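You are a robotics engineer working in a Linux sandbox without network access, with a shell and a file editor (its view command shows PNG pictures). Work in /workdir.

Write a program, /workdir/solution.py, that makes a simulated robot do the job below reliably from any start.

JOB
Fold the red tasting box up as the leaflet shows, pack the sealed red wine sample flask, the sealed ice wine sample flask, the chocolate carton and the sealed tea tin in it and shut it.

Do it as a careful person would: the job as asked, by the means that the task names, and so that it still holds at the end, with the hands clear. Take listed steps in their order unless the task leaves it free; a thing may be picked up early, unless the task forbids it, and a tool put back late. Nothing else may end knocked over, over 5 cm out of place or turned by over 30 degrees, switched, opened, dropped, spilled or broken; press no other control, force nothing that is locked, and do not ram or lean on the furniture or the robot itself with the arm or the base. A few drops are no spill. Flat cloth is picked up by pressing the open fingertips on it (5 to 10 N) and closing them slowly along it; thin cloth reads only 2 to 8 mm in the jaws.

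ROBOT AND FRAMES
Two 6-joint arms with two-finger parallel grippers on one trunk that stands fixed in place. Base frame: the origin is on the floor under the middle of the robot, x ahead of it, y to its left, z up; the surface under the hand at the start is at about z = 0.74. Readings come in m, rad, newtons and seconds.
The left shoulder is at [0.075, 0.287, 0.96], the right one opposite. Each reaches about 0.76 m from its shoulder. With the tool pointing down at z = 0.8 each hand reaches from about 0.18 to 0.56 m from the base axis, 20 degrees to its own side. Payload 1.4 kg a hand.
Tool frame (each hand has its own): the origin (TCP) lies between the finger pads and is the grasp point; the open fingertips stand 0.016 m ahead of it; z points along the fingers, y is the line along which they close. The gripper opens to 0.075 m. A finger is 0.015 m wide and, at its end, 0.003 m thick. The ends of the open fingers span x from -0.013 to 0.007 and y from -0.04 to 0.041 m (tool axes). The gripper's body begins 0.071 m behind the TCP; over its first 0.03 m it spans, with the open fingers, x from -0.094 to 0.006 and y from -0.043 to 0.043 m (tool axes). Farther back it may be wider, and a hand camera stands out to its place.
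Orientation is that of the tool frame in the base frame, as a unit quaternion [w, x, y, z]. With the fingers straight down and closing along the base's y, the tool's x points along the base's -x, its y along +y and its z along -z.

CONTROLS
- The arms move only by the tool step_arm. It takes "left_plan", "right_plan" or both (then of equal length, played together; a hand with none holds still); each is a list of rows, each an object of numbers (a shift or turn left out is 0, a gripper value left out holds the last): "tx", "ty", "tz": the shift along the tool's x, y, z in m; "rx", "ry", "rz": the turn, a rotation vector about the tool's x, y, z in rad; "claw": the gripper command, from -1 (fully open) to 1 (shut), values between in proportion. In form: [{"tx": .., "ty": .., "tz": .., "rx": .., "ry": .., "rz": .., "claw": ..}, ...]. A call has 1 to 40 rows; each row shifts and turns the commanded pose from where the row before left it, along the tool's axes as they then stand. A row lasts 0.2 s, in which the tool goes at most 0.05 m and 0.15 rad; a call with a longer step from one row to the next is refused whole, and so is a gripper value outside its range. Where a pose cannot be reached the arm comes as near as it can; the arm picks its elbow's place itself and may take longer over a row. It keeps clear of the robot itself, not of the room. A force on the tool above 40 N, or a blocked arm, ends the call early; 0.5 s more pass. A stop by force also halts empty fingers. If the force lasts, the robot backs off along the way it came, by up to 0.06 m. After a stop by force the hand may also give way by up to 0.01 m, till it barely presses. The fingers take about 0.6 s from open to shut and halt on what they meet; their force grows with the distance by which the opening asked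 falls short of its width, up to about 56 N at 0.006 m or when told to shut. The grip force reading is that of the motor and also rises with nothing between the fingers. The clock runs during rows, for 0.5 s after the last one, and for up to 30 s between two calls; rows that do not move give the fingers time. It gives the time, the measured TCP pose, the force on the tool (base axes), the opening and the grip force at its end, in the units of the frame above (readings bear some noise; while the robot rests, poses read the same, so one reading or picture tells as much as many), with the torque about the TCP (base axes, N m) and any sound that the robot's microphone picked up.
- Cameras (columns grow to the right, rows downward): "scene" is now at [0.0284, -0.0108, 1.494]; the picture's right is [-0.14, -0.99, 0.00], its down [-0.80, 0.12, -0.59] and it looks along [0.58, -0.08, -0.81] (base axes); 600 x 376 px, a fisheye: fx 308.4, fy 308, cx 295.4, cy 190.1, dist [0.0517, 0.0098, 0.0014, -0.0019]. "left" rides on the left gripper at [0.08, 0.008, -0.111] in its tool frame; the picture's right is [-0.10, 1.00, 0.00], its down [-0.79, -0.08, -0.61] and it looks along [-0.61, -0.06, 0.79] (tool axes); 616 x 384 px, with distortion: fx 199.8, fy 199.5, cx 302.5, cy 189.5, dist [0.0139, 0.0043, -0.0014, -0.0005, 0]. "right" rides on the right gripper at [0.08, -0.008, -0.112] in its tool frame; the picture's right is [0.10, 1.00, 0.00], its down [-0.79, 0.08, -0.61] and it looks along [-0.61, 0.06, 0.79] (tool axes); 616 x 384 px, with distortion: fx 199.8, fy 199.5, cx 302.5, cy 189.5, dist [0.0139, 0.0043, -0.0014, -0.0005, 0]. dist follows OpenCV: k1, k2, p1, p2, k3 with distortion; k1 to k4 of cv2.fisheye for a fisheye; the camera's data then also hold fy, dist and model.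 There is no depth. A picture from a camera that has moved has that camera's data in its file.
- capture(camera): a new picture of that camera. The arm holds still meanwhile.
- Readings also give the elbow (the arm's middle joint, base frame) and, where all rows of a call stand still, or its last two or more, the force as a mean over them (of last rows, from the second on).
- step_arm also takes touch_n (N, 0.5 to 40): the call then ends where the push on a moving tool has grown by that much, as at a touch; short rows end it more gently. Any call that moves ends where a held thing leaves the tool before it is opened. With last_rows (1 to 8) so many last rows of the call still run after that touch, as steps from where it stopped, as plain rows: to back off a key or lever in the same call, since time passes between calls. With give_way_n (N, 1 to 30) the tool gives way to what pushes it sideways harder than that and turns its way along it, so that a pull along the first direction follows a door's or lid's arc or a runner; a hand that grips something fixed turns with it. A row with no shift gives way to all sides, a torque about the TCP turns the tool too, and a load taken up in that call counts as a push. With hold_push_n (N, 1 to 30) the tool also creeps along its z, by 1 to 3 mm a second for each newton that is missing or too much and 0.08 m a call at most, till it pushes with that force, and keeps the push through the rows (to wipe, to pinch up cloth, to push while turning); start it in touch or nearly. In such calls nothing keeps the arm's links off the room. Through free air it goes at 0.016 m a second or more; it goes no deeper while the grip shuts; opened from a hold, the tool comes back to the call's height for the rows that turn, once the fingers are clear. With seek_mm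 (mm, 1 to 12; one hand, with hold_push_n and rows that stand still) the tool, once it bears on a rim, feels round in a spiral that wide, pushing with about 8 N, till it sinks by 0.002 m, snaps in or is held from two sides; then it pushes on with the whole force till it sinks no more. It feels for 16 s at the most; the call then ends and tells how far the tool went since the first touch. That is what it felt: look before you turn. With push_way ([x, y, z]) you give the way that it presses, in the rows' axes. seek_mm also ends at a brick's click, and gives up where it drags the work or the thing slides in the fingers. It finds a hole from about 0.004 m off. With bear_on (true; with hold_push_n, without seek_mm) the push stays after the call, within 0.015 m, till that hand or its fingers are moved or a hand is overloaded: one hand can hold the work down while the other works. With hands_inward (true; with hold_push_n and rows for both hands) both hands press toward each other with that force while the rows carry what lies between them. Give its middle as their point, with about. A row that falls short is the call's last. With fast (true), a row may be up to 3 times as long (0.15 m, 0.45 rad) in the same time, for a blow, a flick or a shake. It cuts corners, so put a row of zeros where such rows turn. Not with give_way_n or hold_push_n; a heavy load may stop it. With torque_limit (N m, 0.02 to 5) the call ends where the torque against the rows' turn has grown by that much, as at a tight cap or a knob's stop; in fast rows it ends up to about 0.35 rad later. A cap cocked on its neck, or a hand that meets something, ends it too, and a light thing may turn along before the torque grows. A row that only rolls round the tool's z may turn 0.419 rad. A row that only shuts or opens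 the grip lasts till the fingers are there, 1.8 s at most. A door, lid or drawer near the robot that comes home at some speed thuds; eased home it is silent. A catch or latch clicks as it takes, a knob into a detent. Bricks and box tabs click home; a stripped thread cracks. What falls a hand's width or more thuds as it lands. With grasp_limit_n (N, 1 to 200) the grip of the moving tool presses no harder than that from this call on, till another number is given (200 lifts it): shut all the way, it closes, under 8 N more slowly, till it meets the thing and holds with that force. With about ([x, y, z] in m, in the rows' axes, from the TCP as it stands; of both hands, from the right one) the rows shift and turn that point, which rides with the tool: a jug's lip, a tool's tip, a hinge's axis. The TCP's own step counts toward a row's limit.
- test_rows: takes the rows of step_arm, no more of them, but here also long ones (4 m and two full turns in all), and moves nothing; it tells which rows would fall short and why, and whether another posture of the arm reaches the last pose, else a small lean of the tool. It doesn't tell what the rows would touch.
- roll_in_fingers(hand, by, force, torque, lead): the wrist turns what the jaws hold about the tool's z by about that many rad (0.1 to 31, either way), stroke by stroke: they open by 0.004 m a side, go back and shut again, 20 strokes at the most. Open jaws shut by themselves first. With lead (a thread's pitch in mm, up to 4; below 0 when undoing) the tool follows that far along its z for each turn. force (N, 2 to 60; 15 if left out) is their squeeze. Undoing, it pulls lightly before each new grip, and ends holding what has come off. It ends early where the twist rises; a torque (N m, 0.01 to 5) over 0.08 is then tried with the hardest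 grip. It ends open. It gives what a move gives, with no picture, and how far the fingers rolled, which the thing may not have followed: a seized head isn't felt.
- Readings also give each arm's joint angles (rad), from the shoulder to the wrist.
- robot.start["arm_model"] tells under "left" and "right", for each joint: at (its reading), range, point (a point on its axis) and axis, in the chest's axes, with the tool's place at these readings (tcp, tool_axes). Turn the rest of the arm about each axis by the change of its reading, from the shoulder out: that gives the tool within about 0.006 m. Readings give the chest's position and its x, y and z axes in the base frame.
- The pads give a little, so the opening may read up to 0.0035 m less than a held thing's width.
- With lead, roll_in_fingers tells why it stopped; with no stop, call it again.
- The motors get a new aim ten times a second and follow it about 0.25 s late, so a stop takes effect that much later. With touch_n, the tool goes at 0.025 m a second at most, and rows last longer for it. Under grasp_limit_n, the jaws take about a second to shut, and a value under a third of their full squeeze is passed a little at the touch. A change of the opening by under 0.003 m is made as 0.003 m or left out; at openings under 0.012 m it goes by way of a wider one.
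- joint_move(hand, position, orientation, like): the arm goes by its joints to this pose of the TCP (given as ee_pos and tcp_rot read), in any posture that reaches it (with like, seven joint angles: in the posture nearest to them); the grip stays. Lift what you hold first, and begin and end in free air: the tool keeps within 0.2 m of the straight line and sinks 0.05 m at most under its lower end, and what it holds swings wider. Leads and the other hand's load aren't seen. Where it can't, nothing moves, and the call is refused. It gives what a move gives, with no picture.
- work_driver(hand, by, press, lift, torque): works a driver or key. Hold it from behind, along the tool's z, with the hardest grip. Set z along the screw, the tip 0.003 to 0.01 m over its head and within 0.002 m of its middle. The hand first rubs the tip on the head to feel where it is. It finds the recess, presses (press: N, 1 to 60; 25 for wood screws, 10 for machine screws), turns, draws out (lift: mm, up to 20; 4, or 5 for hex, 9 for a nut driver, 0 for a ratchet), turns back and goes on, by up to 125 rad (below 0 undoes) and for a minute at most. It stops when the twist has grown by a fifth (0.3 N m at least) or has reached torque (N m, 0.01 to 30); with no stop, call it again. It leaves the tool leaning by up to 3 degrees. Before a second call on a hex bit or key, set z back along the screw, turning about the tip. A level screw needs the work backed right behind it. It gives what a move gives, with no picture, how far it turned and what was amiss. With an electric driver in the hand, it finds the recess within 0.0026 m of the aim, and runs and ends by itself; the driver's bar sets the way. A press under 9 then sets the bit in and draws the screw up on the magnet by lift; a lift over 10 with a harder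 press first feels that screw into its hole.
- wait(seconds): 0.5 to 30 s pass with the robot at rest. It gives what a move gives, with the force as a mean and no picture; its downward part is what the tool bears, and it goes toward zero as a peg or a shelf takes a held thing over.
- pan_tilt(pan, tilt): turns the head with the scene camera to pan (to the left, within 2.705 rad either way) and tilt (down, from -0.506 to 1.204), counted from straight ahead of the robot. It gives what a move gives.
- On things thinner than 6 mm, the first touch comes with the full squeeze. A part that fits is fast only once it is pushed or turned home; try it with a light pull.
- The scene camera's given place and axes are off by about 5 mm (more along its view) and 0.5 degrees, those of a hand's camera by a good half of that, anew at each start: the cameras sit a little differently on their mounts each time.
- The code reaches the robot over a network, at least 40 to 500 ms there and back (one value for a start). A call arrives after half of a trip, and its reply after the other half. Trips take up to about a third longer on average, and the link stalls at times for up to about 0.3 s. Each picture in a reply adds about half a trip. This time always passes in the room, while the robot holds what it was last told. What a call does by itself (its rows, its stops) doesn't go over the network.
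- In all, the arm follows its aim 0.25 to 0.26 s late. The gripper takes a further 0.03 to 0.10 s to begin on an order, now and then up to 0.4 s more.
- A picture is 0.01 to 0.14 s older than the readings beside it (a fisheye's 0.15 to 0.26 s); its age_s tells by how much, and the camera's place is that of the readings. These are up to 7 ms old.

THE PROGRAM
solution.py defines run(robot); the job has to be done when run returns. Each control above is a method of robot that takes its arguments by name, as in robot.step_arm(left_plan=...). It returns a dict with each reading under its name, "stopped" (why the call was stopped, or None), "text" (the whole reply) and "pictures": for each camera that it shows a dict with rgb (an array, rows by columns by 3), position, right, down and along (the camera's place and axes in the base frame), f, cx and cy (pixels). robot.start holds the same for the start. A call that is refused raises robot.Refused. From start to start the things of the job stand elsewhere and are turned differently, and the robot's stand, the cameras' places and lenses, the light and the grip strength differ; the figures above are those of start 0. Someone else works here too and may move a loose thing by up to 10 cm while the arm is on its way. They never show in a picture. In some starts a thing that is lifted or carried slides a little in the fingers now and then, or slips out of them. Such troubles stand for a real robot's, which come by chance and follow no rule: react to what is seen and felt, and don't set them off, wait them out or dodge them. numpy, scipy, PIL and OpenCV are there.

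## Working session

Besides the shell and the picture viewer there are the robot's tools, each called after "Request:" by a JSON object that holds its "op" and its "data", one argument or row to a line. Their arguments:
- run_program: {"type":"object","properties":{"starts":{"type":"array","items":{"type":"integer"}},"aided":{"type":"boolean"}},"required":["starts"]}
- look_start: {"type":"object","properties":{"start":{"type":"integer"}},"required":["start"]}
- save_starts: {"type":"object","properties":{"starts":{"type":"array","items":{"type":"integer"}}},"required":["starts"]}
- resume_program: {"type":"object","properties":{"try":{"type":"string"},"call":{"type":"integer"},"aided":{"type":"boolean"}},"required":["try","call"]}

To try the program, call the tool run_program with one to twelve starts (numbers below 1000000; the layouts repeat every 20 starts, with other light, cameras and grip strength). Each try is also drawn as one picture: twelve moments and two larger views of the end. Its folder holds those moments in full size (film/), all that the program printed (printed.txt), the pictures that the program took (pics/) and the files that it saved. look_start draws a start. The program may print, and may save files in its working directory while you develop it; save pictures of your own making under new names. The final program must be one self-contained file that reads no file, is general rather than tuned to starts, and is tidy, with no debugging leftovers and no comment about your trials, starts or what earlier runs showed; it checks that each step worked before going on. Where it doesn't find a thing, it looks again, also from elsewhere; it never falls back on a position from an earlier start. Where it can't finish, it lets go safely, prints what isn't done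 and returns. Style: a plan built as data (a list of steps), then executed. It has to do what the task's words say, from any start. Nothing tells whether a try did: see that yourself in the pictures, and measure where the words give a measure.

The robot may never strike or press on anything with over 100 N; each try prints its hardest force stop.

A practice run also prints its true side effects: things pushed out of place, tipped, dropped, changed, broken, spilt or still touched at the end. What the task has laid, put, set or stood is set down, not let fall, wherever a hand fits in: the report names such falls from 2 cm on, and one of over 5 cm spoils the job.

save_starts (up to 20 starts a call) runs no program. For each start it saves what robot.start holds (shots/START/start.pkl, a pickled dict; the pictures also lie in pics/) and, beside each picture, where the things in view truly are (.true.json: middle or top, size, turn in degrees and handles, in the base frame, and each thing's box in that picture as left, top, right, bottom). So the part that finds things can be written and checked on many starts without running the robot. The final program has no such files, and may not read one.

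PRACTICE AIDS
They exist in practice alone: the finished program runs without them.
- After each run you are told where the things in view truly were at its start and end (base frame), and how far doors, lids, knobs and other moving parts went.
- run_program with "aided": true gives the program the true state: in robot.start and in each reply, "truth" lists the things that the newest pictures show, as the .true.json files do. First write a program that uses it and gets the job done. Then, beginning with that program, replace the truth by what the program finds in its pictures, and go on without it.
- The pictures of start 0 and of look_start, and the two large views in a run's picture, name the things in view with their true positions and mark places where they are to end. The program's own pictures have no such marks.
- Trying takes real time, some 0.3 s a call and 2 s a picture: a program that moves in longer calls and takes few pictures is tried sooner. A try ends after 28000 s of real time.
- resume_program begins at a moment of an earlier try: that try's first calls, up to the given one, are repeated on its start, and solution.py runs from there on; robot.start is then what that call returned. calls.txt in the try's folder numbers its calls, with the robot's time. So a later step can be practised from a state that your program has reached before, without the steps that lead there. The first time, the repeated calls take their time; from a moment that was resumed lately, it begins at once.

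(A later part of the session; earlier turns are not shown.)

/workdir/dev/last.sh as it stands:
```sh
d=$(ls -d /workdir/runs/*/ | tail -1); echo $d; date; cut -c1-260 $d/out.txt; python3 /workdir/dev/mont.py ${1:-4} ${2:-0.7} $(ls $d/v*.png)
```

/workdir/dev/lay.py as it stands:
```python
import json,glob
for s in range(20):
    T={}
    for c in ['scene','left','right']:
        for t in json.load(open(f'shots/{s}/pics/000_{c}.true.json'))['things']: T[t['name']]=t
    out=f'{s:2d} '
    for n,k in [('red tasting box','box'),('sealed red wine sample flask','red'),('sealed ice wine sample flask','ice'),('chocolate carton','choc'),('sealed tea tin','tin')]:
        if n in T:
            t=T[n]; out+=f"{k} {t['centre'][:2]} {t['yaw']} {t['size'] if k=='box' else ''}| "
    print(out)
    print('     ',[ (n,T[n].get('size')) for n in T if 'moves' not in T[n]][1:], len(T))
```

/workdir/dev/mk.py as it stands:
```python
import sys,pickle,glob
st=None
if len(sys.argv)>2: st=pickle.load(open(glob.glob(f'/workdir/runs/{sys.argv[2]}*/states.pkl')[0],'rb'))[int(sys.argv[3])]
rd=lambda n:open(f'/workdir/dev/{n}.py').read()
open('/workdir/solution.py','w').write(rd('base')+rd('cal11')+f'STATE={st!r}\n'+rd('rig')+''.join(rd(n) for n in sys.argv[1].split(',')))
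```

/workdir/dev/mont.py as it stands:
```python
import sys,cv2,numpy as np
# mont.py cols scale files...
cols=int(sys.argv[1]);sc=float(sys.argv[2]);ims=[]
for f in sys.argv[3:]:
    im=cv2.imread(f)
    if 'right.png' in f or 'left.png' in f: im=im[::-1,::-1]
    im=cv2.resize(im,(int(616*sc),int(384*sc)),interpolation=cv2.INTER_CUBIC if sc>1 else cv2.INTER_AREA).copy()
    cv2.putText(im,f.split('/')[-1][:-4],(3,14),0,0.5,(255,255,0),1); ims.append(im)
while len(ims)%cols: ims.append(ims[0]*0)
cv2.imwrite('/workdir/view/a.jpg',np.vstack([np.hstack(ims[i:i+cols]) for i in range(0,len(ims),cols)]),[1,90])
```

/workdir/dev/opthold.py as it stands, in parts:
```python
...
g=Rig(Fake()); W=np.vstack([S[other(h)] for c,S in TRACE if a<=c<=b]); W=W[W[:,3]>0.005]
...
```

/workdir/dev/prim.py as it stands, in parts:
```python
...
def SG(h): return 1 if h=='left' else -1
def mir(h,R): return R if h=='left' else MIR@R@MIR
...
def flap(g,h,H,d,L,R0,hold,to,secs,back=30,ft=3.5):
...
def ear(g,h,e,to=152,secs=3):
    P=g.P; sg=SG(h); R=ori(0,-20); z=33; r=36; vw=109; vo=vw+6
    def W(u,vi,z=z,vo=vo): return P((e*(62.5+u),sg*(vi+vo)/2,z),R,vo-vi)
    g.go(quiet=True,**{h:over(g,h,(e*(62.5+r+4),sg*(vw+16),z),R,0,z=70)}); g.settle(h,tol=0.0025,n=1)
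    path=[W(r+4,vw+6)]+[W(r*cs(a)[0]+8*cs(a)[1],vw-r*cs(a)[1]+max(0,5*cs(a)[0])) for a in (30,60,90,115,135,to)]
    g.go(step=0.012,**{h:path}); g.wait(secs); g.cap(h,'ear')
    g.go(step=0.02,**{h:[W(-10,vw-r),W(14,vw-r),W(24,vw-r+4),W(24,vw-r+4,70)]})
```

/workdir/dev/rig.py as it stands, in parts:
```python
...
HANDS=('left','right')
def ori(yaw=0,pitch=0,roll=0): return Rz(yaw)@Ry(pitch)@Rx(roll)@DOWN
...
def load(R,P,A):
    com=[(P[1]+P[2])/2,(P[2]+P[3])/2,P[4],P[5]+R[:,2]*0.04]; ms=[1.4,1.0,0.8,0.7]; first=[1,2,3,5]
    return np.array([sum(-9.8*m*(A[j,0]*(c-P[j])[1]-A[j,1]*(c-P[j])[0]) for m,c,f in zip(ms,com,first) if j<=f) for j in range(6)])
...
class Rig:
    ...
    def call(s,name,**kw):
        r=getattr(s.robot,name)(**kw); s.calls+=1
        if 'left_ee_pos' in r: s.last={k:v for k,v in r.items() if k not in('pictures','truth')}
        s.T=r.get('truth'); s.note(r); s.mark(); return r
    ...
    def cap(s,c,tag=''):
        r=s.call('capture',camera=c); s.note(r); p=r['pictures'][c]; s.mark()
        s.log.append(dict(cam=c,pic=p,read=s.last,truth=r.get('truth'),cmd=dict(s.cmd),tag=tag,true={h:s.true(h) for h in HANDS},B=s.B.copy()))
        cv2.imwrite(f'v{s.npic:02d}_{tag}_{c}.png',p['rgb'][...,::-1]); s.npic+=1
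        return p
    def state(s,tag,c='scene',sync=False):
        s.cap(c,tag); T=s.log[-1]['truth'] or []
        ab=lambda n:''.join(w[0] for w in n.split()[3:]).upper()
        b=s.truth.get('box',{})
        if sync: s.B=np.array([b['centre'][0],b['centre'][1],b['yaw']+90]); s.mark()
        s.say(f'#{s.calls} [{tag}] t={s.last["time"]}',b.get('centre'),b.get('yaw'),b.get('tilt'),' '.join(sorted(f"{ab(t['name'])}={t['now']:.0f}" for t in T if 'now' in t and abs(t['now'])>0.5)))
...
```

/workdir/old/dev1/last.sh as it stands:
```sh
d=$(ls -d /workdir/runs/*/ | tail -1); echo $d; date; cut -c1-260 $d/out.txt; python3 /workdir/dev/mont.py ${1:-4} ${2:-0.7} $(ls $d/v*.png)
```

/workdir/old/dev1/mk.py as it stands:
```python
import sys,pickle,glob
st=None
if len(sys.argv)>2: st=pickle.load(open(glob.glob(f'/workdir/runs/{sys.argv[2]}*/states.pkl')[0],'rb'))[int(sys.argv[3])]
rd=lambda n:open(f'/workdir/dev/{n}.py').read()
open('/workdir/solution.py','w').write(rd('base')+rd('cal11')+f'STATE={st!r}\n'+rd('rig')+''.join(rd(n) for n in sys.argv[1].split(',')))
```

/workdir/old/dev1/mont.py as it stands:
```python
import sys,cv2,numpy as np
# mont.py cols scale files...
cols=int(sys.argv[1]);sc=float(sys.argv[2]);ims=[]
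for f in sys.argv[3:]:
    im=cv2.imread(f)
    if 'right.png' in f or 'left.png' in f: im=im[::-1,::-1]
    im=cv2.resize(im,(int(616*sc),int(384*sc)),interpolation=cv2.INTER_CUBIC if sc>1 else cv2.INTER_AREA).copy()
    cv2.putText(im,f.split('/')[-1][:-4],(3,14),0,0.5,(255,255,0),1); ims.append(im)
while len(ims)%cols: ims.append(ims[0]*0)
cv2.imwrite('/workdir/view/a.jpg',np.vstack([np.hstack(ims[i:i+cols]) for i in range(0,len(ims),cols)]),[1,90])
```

```bash
cd /workdir; cat > dev/e4.py <<'EOF'
def main(g):
    g.call('pan_tilt',pan=0.1,tilt=1.1); g.cap('scene')
    for h in HANDS:
        sg=SG(h)
        flap(g,h,(0,106*sg),(0,sg),51,ori(0),((10,-38*sg),mir(h,ori(52,-35,0))),142,6)
        g.state('side')
        ear(g,h,-1); ear(g,h,1); g.state('ears')
    hold=((100,-20),ori(60,-35,0))
    flap(g,'left',(-119,15),(-1,0),52.5,ori(-90),hold,0,0)
    g.cap('left');g.cap('right'); g.cap('scene')
EOF
python3 dev/mk.py prim,e4; python3 dev/dry.py; cat dev/opthold.py; cat dev/t.py
```

```text
   gap call 46 -35
 sim s 108
# usage: opthold.py hand call0 call1 "angles dict" u0 u1 v0 v1
exec(open('/workdir/dev/dry.py').read())
h=sys.argv[1]; a,b=int(sys.argv[2]),int(sys.argv[3]); A=eval(sys.argv[4]); lim=list(map(float,sys.argv[5:9]))
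from scipy.spatial import cKDTree
g=Rig(Fake()); W=np.vstack([S[other(h)] for c,S in TRACE if a<=c<=b]); W=W[W[:,3]>0.005]
W=W[np.unique((W/0.006).round(),axis=0,return_index=True)[1]]
rng=np.random.default_rng(0); res=[]
def score(x):
    R=mir(other(h),ori(*x[2:])); p=g.P((x[0],x[1],2),R); q,e,m=g.solve(h,p[0],p[1],np.array([.6,.7,1.4,1,1.57,.5]))
    if e>1e-3: return (-99,)
    S=spheres(g.ch[h],q,0); Sb=np.c_[(S[:,:3]-[*g.B[:2],0.74])@Rz(g.B[2]),S[:,3]]*1000
    bg=min(boxgap(Sb[Sb[:,3]>5],A).values()); gp=gap(S,W)*1000
    return (min(gp,bg*3,m*200),gp,bg,m)
lo=np.array([lim[0],lim[2],-60,-45,-30]); hi=np.array([lim[1],lim[3],150,30,50])
X=[rng.uniform(lo,hi) for _ in range(500)]; X=sorted([(score(x),tuple(x)) for x in X],reverse=True)[:4]
for s0,x in X:
    x=np.array(x)
    for i in range(200):
        y=np.clip(x+rng.normal(0,5,5),lo,hi); s1=score(y)
        if s1>s0: s0,x=s1,y
    print(np.round(s0,2),x.round())
from fit import *
log=pickle.load(open('/workdir/runs/004_start3/log.pkl','rb'))
L=pickle.load(open('/workdir/runs/005_start11/log.pkl','rb'))
cs_=[log[2][0]['pictures']['scene'],log[40][0]['pictures']['left']]
cs_=[moved(c,fitcam(c,[0.403,-0.071,0.2])[0]) for c in cs_]
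cs_.append(pickle.load(open('/workdir/shots/2/start.pkl','rb'))['pictures']['scene'])
ims=[]
for c in cs_:
    im=cv2.resize((255*(c['rgb'][...,::-1]/255)**0.6).astype(np.uint8),None,fx=1,fy=1)
    for x,z,col in ((0.17,0.865,(0,255,0)),(0.17,0.825,(0,255,255)),(0.17,0.785,(255,0,255))):
        for a in project(c,[[x,y,z] for y in np.arange(-0.45,0.451,0.05)]):
            if np.abs(a).max()<2000: cv2.circle(im,(int(a[0]),int(a[1])),1,col,-1)
    ims.append(im[:376] if c['model']=='fisheye' else cv2.resize(im[::-1,::-1][150:338,450:],None,fx=2,fy=2))
cv2.imwrite('view/a.jpg',np.hstack(ims),[1,95])
```

View /workdir/start0/pics/000_scene.png

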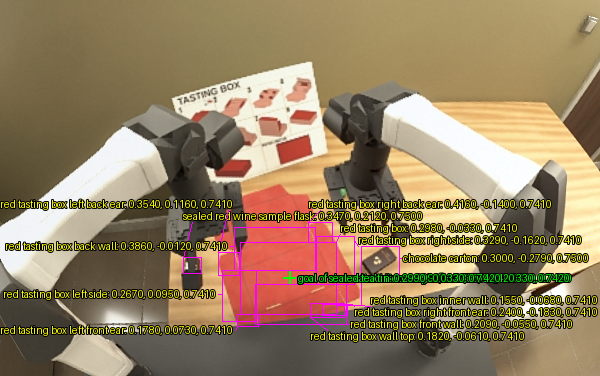

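```bash
cd /workdir; grep -n '#4[3-9]\|#5' /tmp/dry/out.txt | head -20; cat > dev/e4.py <<'EOF'
def main(g):
    g.call('pan_tilt',pan=0.1,tilt=1.1); g.cap('scene')
    for h in HANDS:
        sg=SG(h)
        flap(g,h,(0,106*sg),(0,sg),51,ori(0),((10,-38*sg),mir(h,ori(52,-35,0))),142,6)
        g.state('side')
        ear(g,h,-1); ear(g,h,1); g.state('ears')
EOF
python3 dev/mk.py prim,e4; python3 dev/dry.py
```

```text
27:  #46 l -94,10,34 e 21,-5,-19 F 0,1,-1 w 0 
28:  #46 r 19,-77,-85 e -81,-57,-87 F -1,-1,0 w 0 
 sim s 95
```

Request:
{"op": "run_program", "data": {
  "starts": [11],
  "aided": true
}}

```text
start 11: the program ran to its end; ended at 64 s after 29 calls; force stops 1, the hardest at 40 N; side effects: tasting box left side is still touched; picture: runs/012_start11/film.png
truly, at the start (base frame, m): red tasting box middle [0.402, 0.047, 0.741], turned -89.0 degrees; sealed red wine sample flask middle [0.308, 0.283, 0.75], turned -85.0 degrees; red tasting box inside top [0.404, 0.047, 0.742], turned -89.0 degrees; sealed ice wine sample flask middle [0.555, 0.259, 0.75], turned -101.0 degrees; chocolate carton middle [0.324, -0.217, 0.75], turned 43.0 degrees; sealed tea tin middle [0.478, -0.19, 0.751], turned 95.0 degrees; red tasting box left front ear middle [0.31, 0.178, 0.741], turned to -0.0 degrees (shut 90.0, open 0.0); red tasting box front wall middle [0.312, 0.047, 0.741], turned to -0.0 degrees (shut 90.0, open 0.0); red tasting box wall top middle [0.283, 0.046, 0.741], turned to -0.0 degrees (shut 90.0, open 0.0); red tasting box inner wall middle [0.255, 0.046, 0.741], turned to -0.0 degrees (shut 90.0, open 0.0); red tasting box left side middle [0.401, 0.179, 0.741], turned to 0.0 degrees (shut 90.0, open 0.0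); red tasting box right front ear middle [0.312, -0.085, 0.741], turned to -0.0 degrees (shut 90.0, open 0.0); red tasting box right side middle [0.404, -0.085, 0.741], turned to 0.0 degrees (shut 90.0, open 0.0); red tasting box left back ear middle [0.491, 0.18, 0.741], turned to 0.0 degrees (shut 90.0, open 0.0); red tasting box back wall middle [0.493, 0.048, 0.741], turned to -0.0 degrees (shut 90.0, open 0.0); red tasting box right back ear middle [0.494, -0.084, 0.741], turned to 0.0 degrees (shut 90.0, open 0.0)
truly, at the end (base frame, m): red tasting box middle [0.402, -0.002, 0.741], turned -89.0 degrees; sealed red wine sample flask middle [0.308, 0.283, 0.75], turned -85.0 degrees; red tasting box inside top [0.404, -0.002, 0.742], turned -89.0 degrees; sealed ice wine sample flask middle [0.555, 0.259, 0.75], turned -101.0 degrees; chocolate carton middle [0.324, -0.217, 0.75], turned 43.0 degrees; sealed tea tin middle [0.478, -0.19, 0.751], turned 95.0 degrees; red tasting box left side middle [0.4, 0.115, 0.764], turned to 63.6 degrees (shut 90.0, open 0.0); red tasting box left back ear middle [0.49, 0.116, 0.764], turned to 1.3 degrees (shut 90.0, open 0.0); red tasting box left front ear middle [0.309, 0.114, 0.764], turned to -0.6 degrees (shut 90.0, open 0.0); red tasting box right back ear middle [0.495, -0.132, 0.741], turned to 0.8 degrees (shut 90.0, open 0.0); red tasting box right side middle [0.405, -0.134, 0.741], turned to 0.0 degrees (shut 90.0, open 0.0); red tasting box back wall middle [0.493, -0.001, 0.741], turned to -0.0 degrees (shut 90.0, open 0.0); red tasting box front wall middle [0.312, -0.004, 0.741], turned to 0.4 degrees (shut 90.0, open 0.0); red tasting box wall top middle [0.283, -0.005, 0.741], turned to 0.0 degrees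 (shut 90.0, open 0.0); red tasting box right lid wing middle [0.586, -0.121, 0.741], turned to 0.0 degrees (shut 90.0, open 0.0); red tasting box right front ear middle [0.313, -0.136, 0.741], turned to 0.9 degrees (shut 90.0, open 0.0)
truly, parts that move: red tasting box left front ear turns from 90 (shut) to 0 (open) degrees: -0 at the start, -3.5 to 11.4 on the way, -0.6 at the end; red tasting box front wall turns from 90 (shut) to 0 (open) degrees: -0 at the start, -1.2 to 0.5 on the way, 0.4 at the end; red tasting box wall top turns from 90 (shut) to 0 (open) degrees: -0 at the start, -0 to 0.7 on the way, 0 at the end; red tasting box inner wall turns from 90 (shut) to 0 (open) degrees: -0 at the start, -0 to 1 on the way, 1 at the end; red tasting box left side turns from 90 (shut) to 0 (open) degrees: 0 at the start, 0 to 139.3 on the way, 63.6 at the end; red tasting box right front ear turns from 90 (shut) to 0 (open) degrees: -0 at the start, -0 to 0.9 on the way, 0.9 at the end; red tasting box right side turns from 90 (shut) to 0 (open) degrees: 0 at the start, 0 to 0 on the way, 0 at the end; red tasting box left back ear turns from 90 (shut) to 0 (open) degrees: 0 at the start, -3.4 to 1.4 on the way, 1.3 at the end
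```

```bash
cd /workdir; sh dev/last.sh 2 1; cat runs/012_start11/calls.txt | cut -c1-150
```

```text
/workdir/runs/012_start11/
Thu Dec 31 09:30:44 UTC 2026
  #7 l 5,95,31 e 5,-29,-18 F -3,2,0 w 0 LS=8 B402,47,741,1,0
  #7 r 6,-38,1 e -4,0,-1 F -3,-3,21 w 0 LS=8 B402,47,741,1,0
lost
  #10 l 0,109,45 e 0,-14,-4 F -3,4,5 w 0 LS=90 B402,47,741,1,0
  #10 r 7,-38,1 e -3,0,-1 F -2,-2,20 w 0 LS=90 B402,47,741,1,0
  #11 l -2,162,11 e -2,0,-1 F -3,-1,1 w 0 LS=44 B403,47,741,1,0
  #12 l -1,80,24 e -1,2,1 F 0,3,2 w 0 LBE=-2 LFE=-2 LS=139 B403,47,741,1,0
  #14 l -1,126,34 e -1,1,-3 F 1,0,-1 w 0 LBE=-1 LFE=-1 LS=82 B403,48,741,1,0
#15 [side] t=34.8 [0.403, 0.048, 0.741] -89.0 0 LBE=-1 LFE=-1 LS=82
  #18 l -60,117,25 e -26,13,-8 F -3,3,1 w 23 FW=-1 IW=1 LBE=-1 LFE=11 LS=102 RBE=1 WT=1 B405,49,741,0,0
   !! stopped in row 7 (right hand): the force on the tool passed its limit at 40 N (the readings are from after the stop); the commanded pose is now the measured one [('stops so far', '1, the hardest at 40 N'), ('stopped in row 7 (right hand)', 'the force on 
  #21 l -90,111,57 e 0,0,0 F 0,0,1 w 38 IW=1 LBE=-1 LS=82 RBE=1 B405,49,741,0,0
   !! None [('stops so far', '1, the hardest at 40 N')]
   !! None [('stops so far', '1, the hardest at 40 N')]
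  #23 l 33,105,26 e -2,1,-7 F 1,0,0 w 23 LBE=1 LFE=-1 LS=82 RBE=1 B392,10,741,6,0
   !! None [('stops so far', '1, the hardest at 40 N')]
  #26 l 84,95,59 e -3,-1,-11 F -1,0,0 w 38 IW=1 LBE=1 LFE=-1 LS=82 RBE=1 B402,-2,741,1,0
#27 [ears] t=58.8 [0.402, -0.002, 0.741] -89.0 0 IW=1 LBE=1 LFE=-1 LS=82 RBE=1
   !! None [('stops so far', '1, the hardest at 40 N')]
^^^^^^^
  File "solution.py", line 200, in settle
    s.go(quiet=True,**{h:s.aim[h] for h in bad})
    ~~~~^^^^^^^^^^^^^^^^^^^^^^^^^^^^^^^^^^^^^^^^
  File "solution.py", line 182, in go
    r=s.call('step_arm',**{h+'_plan':plan[h][a:a+40] for h in plan},**opts)
  File "solution.py", line 140, in call
    r=getattr(s.robot,name)(**kw); s.calls+=1
    return self._answer()
           ~~~~~~~~~~~~^^
Refused: row 1 steps farther than a row can; nothing moved

1 1.1 s pan_tilt
2 1.2 s capture
3 4.8 s step_arm
4 5.6 s step_arm
5 8.1 s step_arm
6 10.3 s step_arm
7 13.2 s step_arm
8 15.0 s step_arm
9 17.2 s step_arm
10 20.1 s step_arm
11 23.2 s step_arm
12 26.6 s step_arm
13 33.2 s wait
14 34.8 s step_arm
15 34.9 s capture
16 37.6 s step_arm
17 38.4 s step_arm
18 41.2 s step_arm
19 44.8 s wait
20 44.9 s capture
21 47.5 s step_arm
22 50.1 s step_arm
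23 52.9 s step_arm
24 56.6 s wait
25 56.7 s capture
26 58.8 s step_arm
27 58.8 s capture
28 64.0 s step_arm
```

View /workdir/runs/012_start11/film.png

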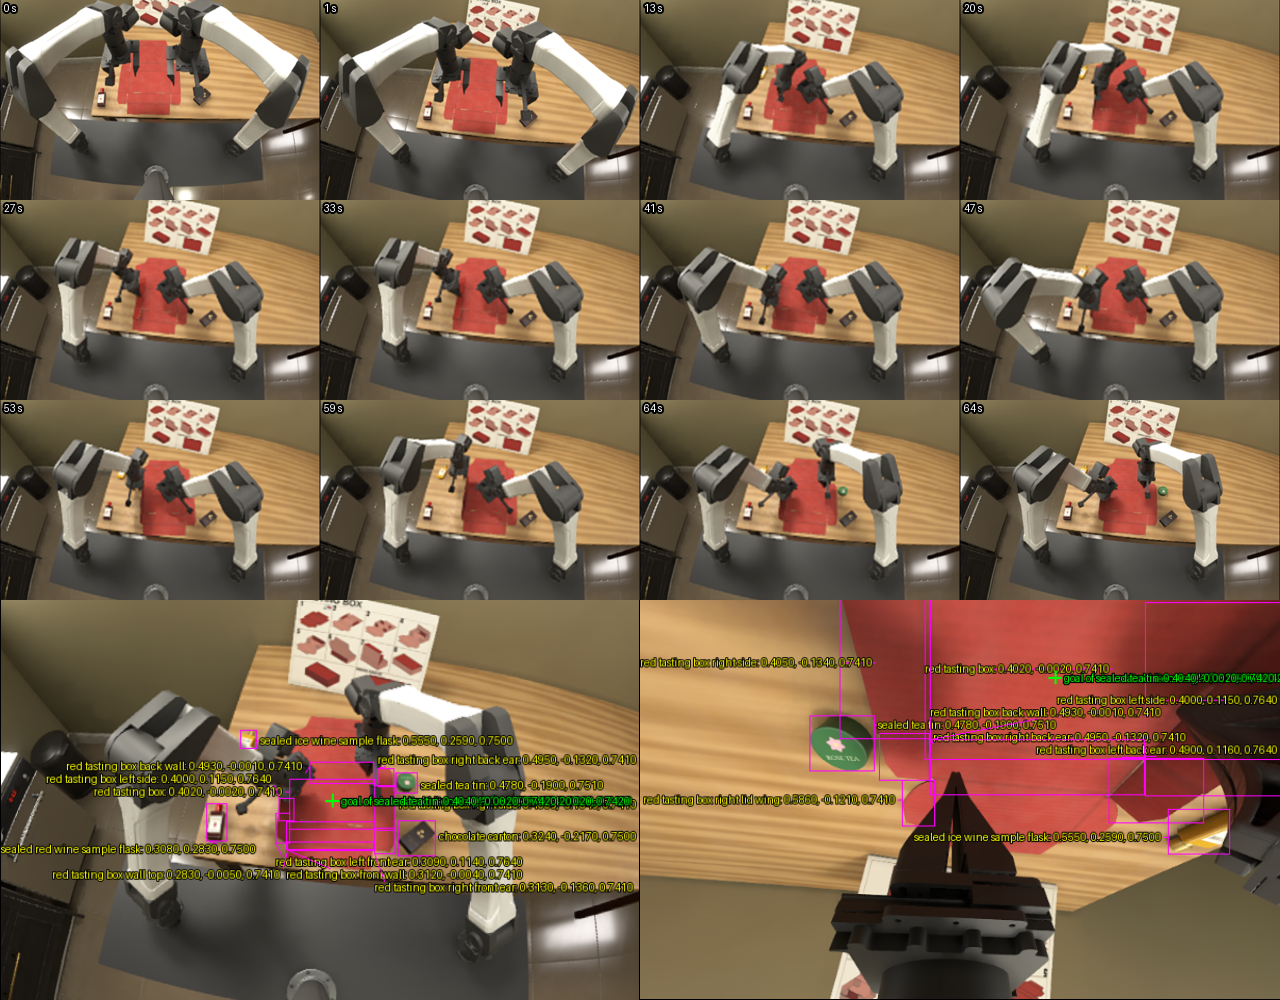

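```bash
cd /workdir; python3 - <<'EOF'
import pickle,numpy as np
S=pickle.load(open('runs/012_start11/states.pkl','rb'))
for k,v in S.items():
    l=pickle.loads(v)['last']; print(k,l['time'],l['right_ee_pos'],l['right_contact_force'],l['left_contact_force'],l['right_joint angles'])
print(pickle.loads(S[21])['last']['text'][:1500])
EOF
```

```text
1 1.1 [0.2577, -0.0872, 1.0169] [0.1, 0.0, -0.1] [0.0, 0.2, -0.7] [0.719, 0.202, 0.0, 1.456, 1.485, 1.566, 0.717]
2 1.1 [0.2577, -0.0872, 1.0169] [0.1, 0.0, -0.1] [0.0, 0.2, -0.7] [0.719, 0.202, 0.0, 1.456, 1.485, 1.566, 0.717]
3 4.8 [0.4066, 0.0069, 0.7695] [0.6, 0.9, 1.2] [-1.1, 0.5, 1.0] [0.682, 0.656, 0.0, 1.948, -0.087, 1.407, -0.166]
4 5.6 [0.4048, 0.0047, 0.7664] [0.0, -0.1, 0.3] [-2.4, 0.7, 0.3] [0.675, 0.66, 0.0, 1.957, -0.093, 1.393, -0.171]
5 8.1 [0.3996, 0.0023, 0.7574] [-3.3, -1.7, 20.0] [0.2, 0.1, -0.2] [0.681, 0.674, 0.0, 1.976, -0.115, 1.395, -0.173]
6 10.3 [0.3996, 0.0058, 0.7593] [-2.0, -7.0, 19.1] [1.1, 7.6, 2.0] [0.682, 0.674, 0.0, 1.972, -0.12, 1.386, -0.169]
7 13.2 [0.3997, 0.0046, 0.7586] [-2.9, -3.3, 20.8] [-3.0, 1.5, 0.4] [0.681, 0.675, 0.0, 1.97, -0.113, 1.391, -0.171]
8 15.0 [0.4006, 0.0015, 0.7577] [-2.1, -1.7, 20.2] [0.4, -0.9, 1.1] [0.677, 0.675, 0.0, 1.97, -0.108, 1.395, -0.173]
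9 17.2 [0.3995, 0.0063, 0.7591] [-2.5, -8.0, 19.4] [-1.0, 9.7, 2.2] [0.682, 0.675, 0.0, 1.965, -0.11, 1.388, -0.169]
10 20.1 [0.4002, 0.0045, 0.7586] [-2.5, -2.5, 19.7] [-2.8, 3.5, 5.0] [0.681, 0.677, 0.0, 1.967, -0.11, 1.391, -0.171]
11 23.2 [0.4009, 0.0015, 0.7576] [-3.1, -2.3, 20.9] [-2.8, -0.6, 0.6] [0.675, 0.677, 0.0, 1.967, -0.105, 1.393, -0.173]
12 26.6 [0.401, 0.0015, 0.7576] [-2.8, -2.3, 20.8] [-0.3, 2.7, 2.1] [0.675, 0.677, 0.0, 1.967, -0.105, 1.393, -0.173]
13 33.2 [0.401, 0.0015, 0.7576] [-2.2, -2.9, 21.2] [0.2, 3.1, 2.4] [0.675, 0.677, 0.0, 1.967, -0.105, 1.393, -0.173]
14 34.8 [0.401, 0.0015, 0.7576] [-2.2, -2.9, 21.4] [1.2, -0.2, -0.9] [0.675, 0.677, 0.0, 1.967, -0.105, 1.393, -0.173]
15 34.8 [0.401, 0.0015, 0.7576] [-2.2, -2.9, 21.4] [1.2, -0.2, -0.9] [0.675, 0.677, 0.0, 1.967, -0.105, 1.393, -0.173]
16 37.6 [0.4011, 0.0015, 0.7576] [-3.8, -1.7, 21.4] [2.0, -0.4, 0.7] [0.675, 0.677, 0.0, 1.967, -0.105, 1.393, -0.173]
17 38.4 [0.4011, 0.0016, 0.7576] [-3.2, -2.1, 21.7] [-0.3, 1.4, 1.2] [0.675, 0.677, 0.0, 1.967, -0.105, 1.393, -0.173]
18 41.2 [0.4022, 0.0024, 0.7578] [-2.2, -2.7, 20.9] [-3.2, 2.7, 1.1] [0.675, 0.679, 0.0, 1.967, -0.112, 1.393, -0.173]
19 44.8 [0.4024, 0.0024, 0.7578] [-2.8, -2.0, 20.5] [-1.8, 2.5, 1.4] [0.675, 0.679, 0.0, 1.967, -0.112, 1.393, -0.173]
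20 44.8 [0.4024, 0.0024, 0.7578] [-2.8, -2.0, 20.5] [-1.8, 2.5, 1.4] [0.675, 0.679, 0.0, 1.967, -0.112, 1.393, -0.173]
21 47.5 [0.4083, 0.0083, 0.7649] [-0.6, -0.4, 0.9] [0.3, 0.5, 0.7] [0.674, 0.67, 0.0, 1.963, -0.14, 1.384, -0.171]
22 50.1 [0.4063, 0.0067, 0.7626] [0.5, 1.0, 0.7] [-4.7, 1.2, 0.1] [0.675, 0.674, 0.0, 1.963, -0.131, 1.388, -0.171]
23 52.9 [0.4062, 0.0068, 0.7635] [0.0, 0.4, -0.2] [0.7, -0.5, -0.3] [0.675, 0.672, 0.0, 1.963, -0.127, 1.388, -0.171]
24 56.6 [0.406, 0.0067, 0.7633] [-0.2, 0.5, 0.4] [1.8, -0.4, 0.0] [0.675, 0.672, 0.0, 1.963, -0.127, 1.388, -0.171]
25 56.6 [0.406, 0.0067, 0.7633] [-0.2, 0.5, 0.4] [1.8, -0.4, 0.0] [0.675, 0.672, 0.0, 1.963, -0.127, 1.388, -0.171]
26 58.8 [0.4059, 0.0066, 0.7631] [-0.5, 0.4, 0.5] [-0.7, 0.4, 0.2] [0.675, 0.672, 0.0, 1.965, -0.127, 1.388, -0.171]
27 58.8 [0.4059, 0.0066, 0.7631] [-0.5, 0.4, 0.5] [-0.7, 0.4, 0.2] [0.675, 0.672, 0.0, 1.965, -0.127, 1.388, -0.171]
28 64.0 [0.4482, -0.0765, 0.8259] [1.3, 0.6, -0.4] [-0.3, 0.0, 1.8] [0.511, 0.778, 0.0, 1.344, 0.853, 1.674, 0.532]
time: 47.5
left_ee_pos: [0.3073, 0.1659, 0.8105]
left_tcp_rot: [0.144, 0.036, 0.987, 0.063]
left_contact_force: [0.3, 0.5, 0.7]
left_wrist_torque: [0.02, 0.03, -0.02]
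left_gripper_width: 0.0378
left_finger_force: 0.1
left_joint angles: [0.578, 0.236, 0.0, 2.279, 0.442, 1.827, 0.478]
left_elbow: [0.1278, 0.2558, 1.2169]
right_ee_pos: [0.4083, 0.0083, 0.7649]
right_tcp_rot: [0.284, -0.414, 0.849, 0.165]
right_contact_force: [-0.6, -0.4, 0.9]
right_wrist_torque: [0.03, 0.01, 0.02]
right_gripper_width: 0.0
right_finger_force: 0.1
right_joint angles: [0.674, 0.67, 0.0, 1.963, -0.14, 1.384, -0.171]
right_elbow: [0.2039, -0.1851, 1.1671]
left joints allow a turn about the tool's z of: [2.618, -1.571]
chest position: [0.0, 0.0001, 0.96]
chest axes: [[1.0, 0.0, 0.0], [0.0, 1.0, 0.0], [0.0, 0.0, 1.0]]
head pan, tilt: [0.099, 1.1]
stops so far: 1, the hardest at 40 N
stopped in row 7 (right hand): the force on the tool passed its limit at 40 N (the readings are from after the stop); the commanded pose is now the measured one
```

View /workdir/view/a.jpg

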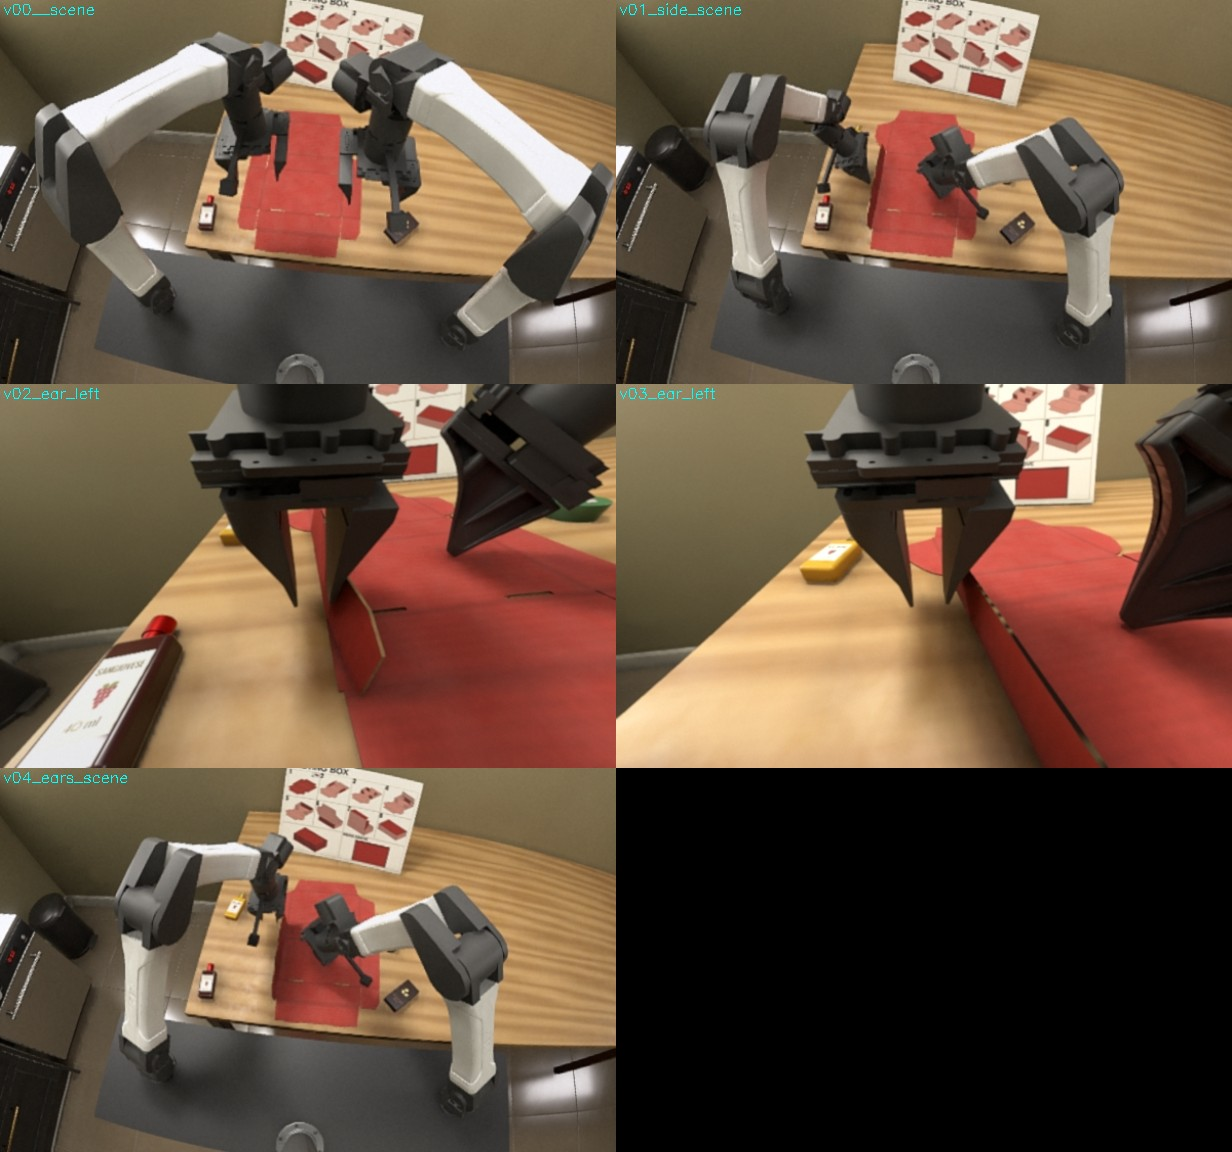

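```bash
cd /workdir
cat dev/e2.py dev/mkcal.py dev/kin.py; python3 dev/lay.py; cat dev/cal11.py
```

```text
def main(g):
    g.go(left=([0.27,0.45,0.96],DOWN),right=([0.27,-0.45,0.96],DOWN))
    g.robot.pan_tilt(pan=0,tilt=1.05); g.state('init')
    c=np.array(g.truth['box']['centre'])
    rng=np.random.default_rng(0)
    for h,sg in (('left',1),('right',-1)):
        n=0
        while n<16:
            yaw=-sg*rng.uniform(-40,130); R=Rz(-sg*40)@Ry(rng.uniform(-35,20))@Rx(rng.uniform(-25,25))@Rz(yaw+sg*40)@DOWN
            p=c+[rng.uniform(-0.08,0.14),rng.uniform(-0.05,0.16)*sg,rng.uniform(0.05,0.14)]
            try: g.go(quiet=True,**{h:(p,R,0)})
            except Unreach: continue
            g.last=g.robot.wait(seconds=0.5); g.cap(h,'cal'); n+=1
        g.go(**{h:[(p*[1,1,0]+[0,0,0.9],ori(-sg*40,-20)),([0.27,0.45*sg,0.96],DOWN)]})
    g.robot.pan_tilt(pan=0,tilt=0.9)
    for roll in (-50,-5,40,85,130):
      for w in (0.075,0):
        try: g.go(right=[([0.3,0.06,1.17],Rz(90)@Ry(-90)@Rz(roll)@DOWN,w)]*4)
        except Unreach as e: g.say(e); continue
        g.cap('scene','grip')
from fit import *
exec(open('/workdir/dev/rig.py').read())
L=[l for l in pickle.load(open(sys.argv[1]+'/log.pkl','rb')) if l['tag']=='cal']
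B=[0.4024,0.0472,0.6]; CAL={}
for h in HANDS:
    ch=Chain({'arm_model':ARM0,'chest position':[0,0,0.96]},h); A=[];y=[]; W=1/np.array([.0005]*3+[.003]*3)
    for l in L:
        if l['cam']!=h: continue
        x=fitcam(l['pic'],B)[0]; tip,R,a,c=basis(ch,np.array(l['read'][h+'_joint angles'])[J]); cp=l['pic']['position']
        y.append(np.r_[cp+x[:3]+Rv(x[3:])@(tip-cp)-tip,x[3:]]*W); A.append(np.hstack([a,c])*W[:,None])
    A=np.vstack(A);y=np.concatenate(y); z=np.linalg.solve(A.T@A+np.diag(PRIOR**-2.),A.T@y); CAL[h]=z.round(6).tolist()
    print((z*1000).round(1),((y-A@z).reshape(-1,6)/W).std(0)*1000)
open('/workdir/dev/cal11.py','w').write(f'CAL={{h:np.array(v) for h,v in {CAL}.items()}}\nBOX={B}\n')
from fit import *
L=[l for l in pickle.load(open(sys.argv[1]+'/log.pkl','rb')) if l['tag']=='cal']
B=[0.4024,0.0472,0.6]
st=dict(arm_model=ARM0); st['chest position']=[0,0,0.96]
for h in ('left','right'):
    ch=Chain(st,h); D=[]
    for l in L:
        if l['cam']!=h: continue
        x=fitcam(l['pic'],B)[0]; q=np.array(l['read'][h+'_joint angles'])[J]
        p,R,P,A=ch.fk(q,True); cp=l['pic']['position']; tip=p+R@[0,0,0.016]
        dp=cp+x[:3]+Rv(x[3:])@(tip-cp)-tip
        Jm=np.vstack([np.cross(A,tip-P).T,A.T])
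        com=[(P[1]+P[2])/2,(P[2]+P[3])/2,P[4],P[5]+R[:,2]*0.04]; ms=[1.4,1.0,0.8,0.7]; first=[1,2,3,5]
        tau=np.array([sum(m*A[j]@np.cross(c-P[j],[0,0,-9.8]) for m,c,f in zip(ms,com,first) if j<=f) for j in range(6)])
        qc=ch.ik(*l['cmd'][h],q)[0]
        blocks=dict(off=Jm,base=np.vstack([np.hstack([np.eye(3),np.cross(np.eye(3),tip-P[0]).T]),np.hstack([np.zeros((3,3)),np.eye(3)])]),
          tool=np.block([[R,np.zeros((3,3))],[np.zeros((3,3)),R]]),flex=(Jm*tau)[:,1:5],sign=(Jm*np.tanh(tau/0.05))[:,3:],fric=Jm*np.sign(qc-q),
          link=np.vstack([np.array([P[2]-P[1],P[3]-P[2]]).T*4,np.zeros((3,2))]),gain=Jm*(q-q*0))
        D.append((np.r_[dp,x[3:]],blocks,tau))
    W=np.array([1,1,1,.1,.1,.1])
    for use in (['off'],['off','tool'],['off','tool','base'],['off','tool','flex'],['off','tool','sign'],['off','tool','flex','sign'],['off','tool','base','flex','sign'],['off','tool','base','flex','sign','fric'],['off','tool','base','flex','sign','link'],['off','tool','base','flex','sign','gain']):
        Am=np.vstack([np.hstack([b[k] for k in use])*W[:,None] for _,b,_ in D]); y=np.concatenate([d*W for d,_,_ in D])
        z=np.linalg.solve(Am.T@Am+1e-4*np.eye(Am.shape[1]),Am.T@y); r=(y-Am@z).reshape(-1,6)
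        print(h,use,(r.std(0)*1000).round(2))
        if len(use)==5: print((z*1000).round(1))
 0 box [0.298, -0.033] -76.0 [0.212, 0.129, 0.002]| red [0.347, 0.212] -92.0 | ice [0.459, 0.225] -176.0 | choc [0.3, -0.279] -158.0 | tin [0.535, -0.22] 14.0 | 
      [('sealed red wine sample flask', [0.04, 0.096, 0.021]), ('red tasting box inside', [0.186, 0.096]), ('sealed ice wine sample flask', [0.04, 0.096, 0.021]), ('chocolate carton', [0.045, 0.085, 0.02]), ('sealed tea tin', [0.05, 0.05, 0.022])] 16
 1 box [0.452, -0.095] -100.0 [0.212, 0.129, 0.002]| red [0.329, 0.117] -95.0 | ice [0.548, 0.11] 118.0 | choc [0.534, -0.315] -83.0 | tin [0.347, -0.439] -121.0 | 
      [('sealed red wine sample flask', [0.04, 0.096, 0.021]), ('red tasting box inside', [0.186, 0.096]), ('sealed ice wine sample flask', [0.04, 0.096, 0.021]), ('chocolate carton', [0.045, 0.085, 0.02]), ('sealed tea tin', [0.05, 0.05, 0.022])] 16
 2 box [0.442, -0.083] -101.0 [0.212, 0.129, 0.002]| red [0.314, 0.188] -87.0 | ice [0.504, 0.173] -106.0 | choc [0.282, -0.258] -32.0 | tin [0.434, -0.36] 26.0 | 
      [('sealed red wine sample flask', [0.04, 0.096, 0.021]), ('red tasting box inside', [0.186, 0.096]), ('sealed ice wine sample flask', [0.04, 0.096, 0.021]), ('chocolate carton', [0.045, 0.085, 0.02]), ('sealed tea tin', [0.05, 0.05, 0.022])] 16
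 3 box [0.403, -0.071] -90.0 [0.212, 0.129, 0.002]| red [0.303, 0.128] -93.0 | ice [0.475, 0.111] -92.0 | choc [0.332, -0.296] -80.0 | tin [0.489, -0.336] 147.0 | 
      [('sealed red wine sample flask', [0.04, 0.096, 0.021]), ('red tasting box inside', [0.186, 0.096]), ('sealed ice wine sample flask', [0.04, 0.096, 0.021]), ('chocolate carton', [0.045, 0.085, 0.02]), ('sealed tea tin', [0.05, 0.05, 0.022])] 16
 4 box [0.413, 0.011] -126.0 [0.212, 0.129, 0.002]| red [0.3, 0.221] -103.0 | ice [0.526, 0.22] 100.0 | choc [0.332, -0.235] 172.0 | tin [0.466, -0.278] 133.0 | 
      [('sealed red wine sample flask', [0.04, 0.096, 0.021]), ('red tasting box inside', [0.186, 0.096]), ('sealed ice wine sample flask', [0.04, 0.096, 0.021]), ('chocolate carton', [0.045, 0.085, 0.02]), ('sealed tea tin', [0.05, 0.05, 0.022])] 16
 5 box [0.437, 0.126] -83.0 [0.212, 0.129, 0.002]| red [0.378, 0.318] -91.0 | ice [0.594, 0.33] -123.0 | choc [0.279, -0.176] -161.0 | tin [0.574, -0.07] -41.0 | 
      [('sealed red wine sample flask', [0.04, 0.096, 0.021]), ('red tasting box inside', [0.186, 0.096]), ('sealed ice wine sample flask', [0.04, 0.096, 0.021]), ('chocolate carton', [0.045, 0.085, 0.02]), ('sealed tea tin', [0.05, 0.05, 0.022])] 16
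 6 box [0.326, 0.002] -119.0 [0.212, 0.129, 0.002]| red [0.252, 0.248] 88.0 | ice [0.465, 0.203] -108.0 | choc [0.349, -0.215] 106.0 | tin [0.463, -0.286] 23.0 | 
      [('sealed red wine sample flask', [0.04, 0.096, 0.021]), ('red tasting box inside', [0.186, 0.096]), ('sealed ice wine sample flask', [0.04, 0.096, 0.021]), ('chocolate carton', [0.045, 0.085, 0.02]), ('sealed tea tin', [0.05, 0.05, 0.022])] 16
 7 box [0.406, 0.021] -109.0 [0.212, 0.129, 0.002]| red [0.313, 0.277] -99.0 | ice [0.493, 0.282] -98.0 | choc [0.307, -0.217] -22.0 | tin [0.498, -0.226] 124.0 | 
      [('sealed red wine sample flask', [0.04, 0.096, 0.021]), ('red tasting box inside', [0.186, 0.096]), ('sealed ice wine sample flask', [0.04, 0.096, 0.021]), ('chocolate carton', [0.045, 0.085, 0.02]), ('sealed tea tin', [0.05, 0.05, 0.022])] 16
 8 box [0.406, 0.012] -95.0 [0.212, 0.129, 0.002]| red [0.348, 0.291] -89.0 | ice [0.5, 0.269] -99.0 | choc [0.305, -0.2] 175.0 | tin [0.508, -0.208] 47.0 | 
      [('sealed red wine sample flask', [0.04, 0.096, 0.021]), ('red tasting box inside', [0.186, 0.096]), ('sealed ice wine sample flask', [0.04, 0.096, 0.021]), ('chocolate carton', [0.045, 0.085, 0.02]), ('sealed tea tin', [0.05, 0.05, 0.022])] 16
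 9 box [0.367, -0.014] -103.0 [0.212, 0.129, 0.002]| red [0.255, 0.173] 97.0 | ice [0.482, 0.157] -87.0 | choc [0.426, -0.29] -12.0 | tin [0.237, -0.344] -166.0 | 
      [('sealed red wine sample flask', [0.04, 0.096, 0.021]), ('red tasting box inside', [0.186, 0.096]), ('sealed ice wine sample flask', [0.04, 0.096, 0.021]), ('chocolate carton', [0.045, 0.085, 0.02]), ('sealed tea tin', [0.05, 0.05, 0.022])] 16
10 box [0.427, -0.125] -69.0 [0.212, 0.129, 0.002]| red [0.336, 0.11] -90.0 | ice [0.533, 0.137] 83.0 | choc [0.404, -0.379] -10.0 | tin [0.522, -0.326] 153.0 | 
      [('sealed red wine sample flask', [0.04, 0.096, 0.021]), ('red tasting box inside', [0.186, 0.096]), ('sealed ice wine sample flask', [0.04, 0.096, 0.021]), ('chocolate carton', [0.045, 0.085, 0.02]), ('sealed tea tin', [0.05, 0.05, 0.022])] 16
11 box [0.402, 0.047] -89.0 [0.212, 0.129, 0.002]| red [0.308, 0.283] -85.0 | ice [0.555, 0.259] -101.0 | choc [0.324, -0.217] 43.0 | tin [0.478, -0.19] 95.0 | 
      [('sealed red wine sample flask', [0.04, 0.096, 0.021]), ('red tasting box inside', [0.186, 0.096]), ('sealed ice wine sample flask', [0.04, 0.096, 0.021]), ('chocolate carton', [0.045, 0.085, 0.02]), ('sealed tea tin', [0.05, 0.05, 0.022])] 16
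12 box [0.338, -0.012] -82.0 [0.212, 0.129, 0.002]| red [0.321, 0.216] -82.0 | ice [0.493, 0.22] -78.0 | choc [0.377, -0.298] -161.0 | tin [0.555, -0.214] 147.0 | 
      [('sealed red wine sample flask', [0.04, 0.096, 0.021]), ('red tasting box inside', [0.186, 0.096]), ('sealed ice wine sample flask', [0.04, 0.096, 0.021]), ('chocolate carton', [0.045, 0.085, 0.02]), ('sealed tea tin', [0.05, 0.05, 0.022])] 16
13 box [0.441, -0.067] -57.0 [0.212, 0.129, 0.002]| red [0.291, 0.151] -84.0 | ice [0.463, 0.182] -120.0 | choc [0.388, -0.386] -143.0 | tin [0.483, -0.329] 63.0 | 
      [('sealed red wine sample flask', [0.04, 0.096, 0.021]), ('red tasting box inside', [0.186, 0.096]), ('sealed ice wine sample flask', [0.04, 0.096, 0.021]), ('chocolate carton', [0.045, 0.085, 0.02]), ('sealed tea tin', [0.05, 0.05, 0.022])] 16
14 box [0.43, 0.129] -115.0 [0.212, 0.129, 0.002]| red [0.359, 0.327] 158.0 | ice [0.491, 0.336] -90.0 | choc [0.321, -0.166] 57.0 | tin [0.443, -0.15] -154.0 | 
      [('sealed red wine sample flask', [0.04, 0.096, 0.021]), ('red tasting box inside', [0.186, 0.096]), ('sealed ice wine sample flask', [0.04, 0.096, 0.021]), ('chocolate carton', [0.045, 0.085, 0.02]), ('sealed tea tin', [0.05, 0.05, 0.022])] 16
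15 box [0.419, 0.036] -60.0 [0.212, 0.129, 0.002]| red [0.332, 0.222] -106.0 | ice [0.575, 0.229] 56.0 | choc [0.321, -0.226] -74.0 | tin [0.532, -0.276] 152.0 | 
      [('sealed red wine sample flask', [0.04, 0.096, 0.021]), ('red tasting box inside', [0.186, 0.096]), ('sealed ice wine sample flask', [0.04, 0.096, 0.021]), ('chocolate carton', [0.045, 0.085, 0.02]), ('sealed tea tin', [0.05, 0.05, 0.022])] 16
16 box [0.338, -0.015] -95.0 [0.212, 0.129, 0.002]| red [0.312, 0.226] 146.0 | ice [0.506, 0.222] -106.0 | choc [0.28, -0.269] 10.0 | tin [0.49, -0.231] 15.0 | 
      [('sealed red wine sample flask', [0.04, 0.096, 0.021]), ('red tasting box inside', [0.186, 0.096]), ('sealed ice wine sample flask', [0.04, 0.096, 0.021]), ('chocolate carton', [0.045, 0.085, 0.02]), ('sealed tea tin', [0.05, 0.05, 0.022])] 16
17 box [0.275, 0.065] -84.0 [0.212, 0.129, 0.002]| red [0.259, 0.289] -95.0 | ice [0.458, 0.313] -57.0 | choc [0.422, -0.259] 121.0 | tin [0.232, -0.154] -158.0 | 
      [('sealed red wine sample flask', [0.04, 0.096, 0.021]), ('red tasting box inside', [0.186, 0.096]), ('sealed ice wine sample flask', [0.04, 0.096, 0.021]), ('chocolate carton', [0.045, 0.085, 0.02]), ('sealed tea tin', [0.05, 0.05, 0.022])] 16
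18 box [0.376, -0.075] -72.0 [0.212, 0.129, 0.002]| red [0.321, 0.165] -91.0 | ice [0.578, 0.168] -108.0 | choc [0.421, -0.334] -114.0 | tin [0.57, -0.267] -65.0 | 
      [('sealed red wine sample flask', [0.04, 0.096, 0.021]), ('red tasting box inside', [0.186, 0.096]), ('sealed ice wine sample flask', [0.04, 0.096, 0.021]), ('chocolate carton', [0.045, 0.085, 0.02]), ('sealed tea tin', [0.05, 0.05, 0.022])] 16
19 box [0.449, -0.039] -116.0 [0.212, 0.129, 0.002]| red [0.289, 0.16] -73.0 | ice [0.484, 0.166] -108.0 | choc [0.383, -0.337] 176.0 | tin [0.511, -0.335] 56.0 | 
      [('sealed red wine sample flask', [0.04, 0.096, 0.021]), ('red tasting box inside', [0.186, 0.096]), ('sealed ice wine sample flask', [0.04, 0.096, 0.021]), ('chocolate carton', [0.045, 0.085, 0.02]), ('sealed tea tin', [0.05, 0.05, 0.022])] 16
CAL={h:np.array(v) for h,v in {'left': [-0.007172, -0.000243, -0.009569, -0.067332, -0.029279, 0.061534, -0.014072, 0.001896, 0.00044, 0.006031, -0.015252, 0.004034, 0.000624, 0.002292, 0.005343, -0.004236, 0.002538, 0.002653, -0.00188, 5e-05, 0.001059, 0.000706, -0.00273, -0.000419], 'right': [0.007771, 0.006194, -0.016261, 0.014679, 0.032396, -0.01251, 0.004242, 0.001044, -0.005199, 0.004893, -0.020888, 0.004371, 0.00095, 0.00187, 0.007989, 0.005142, 0.003913, 0.001086, 0.000129, -0.000205, 0.000906, 0.000723, -0.003982, 2.1e-05]}.items()}
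BOX=[0.4024, 0.0472, 0.6]
```

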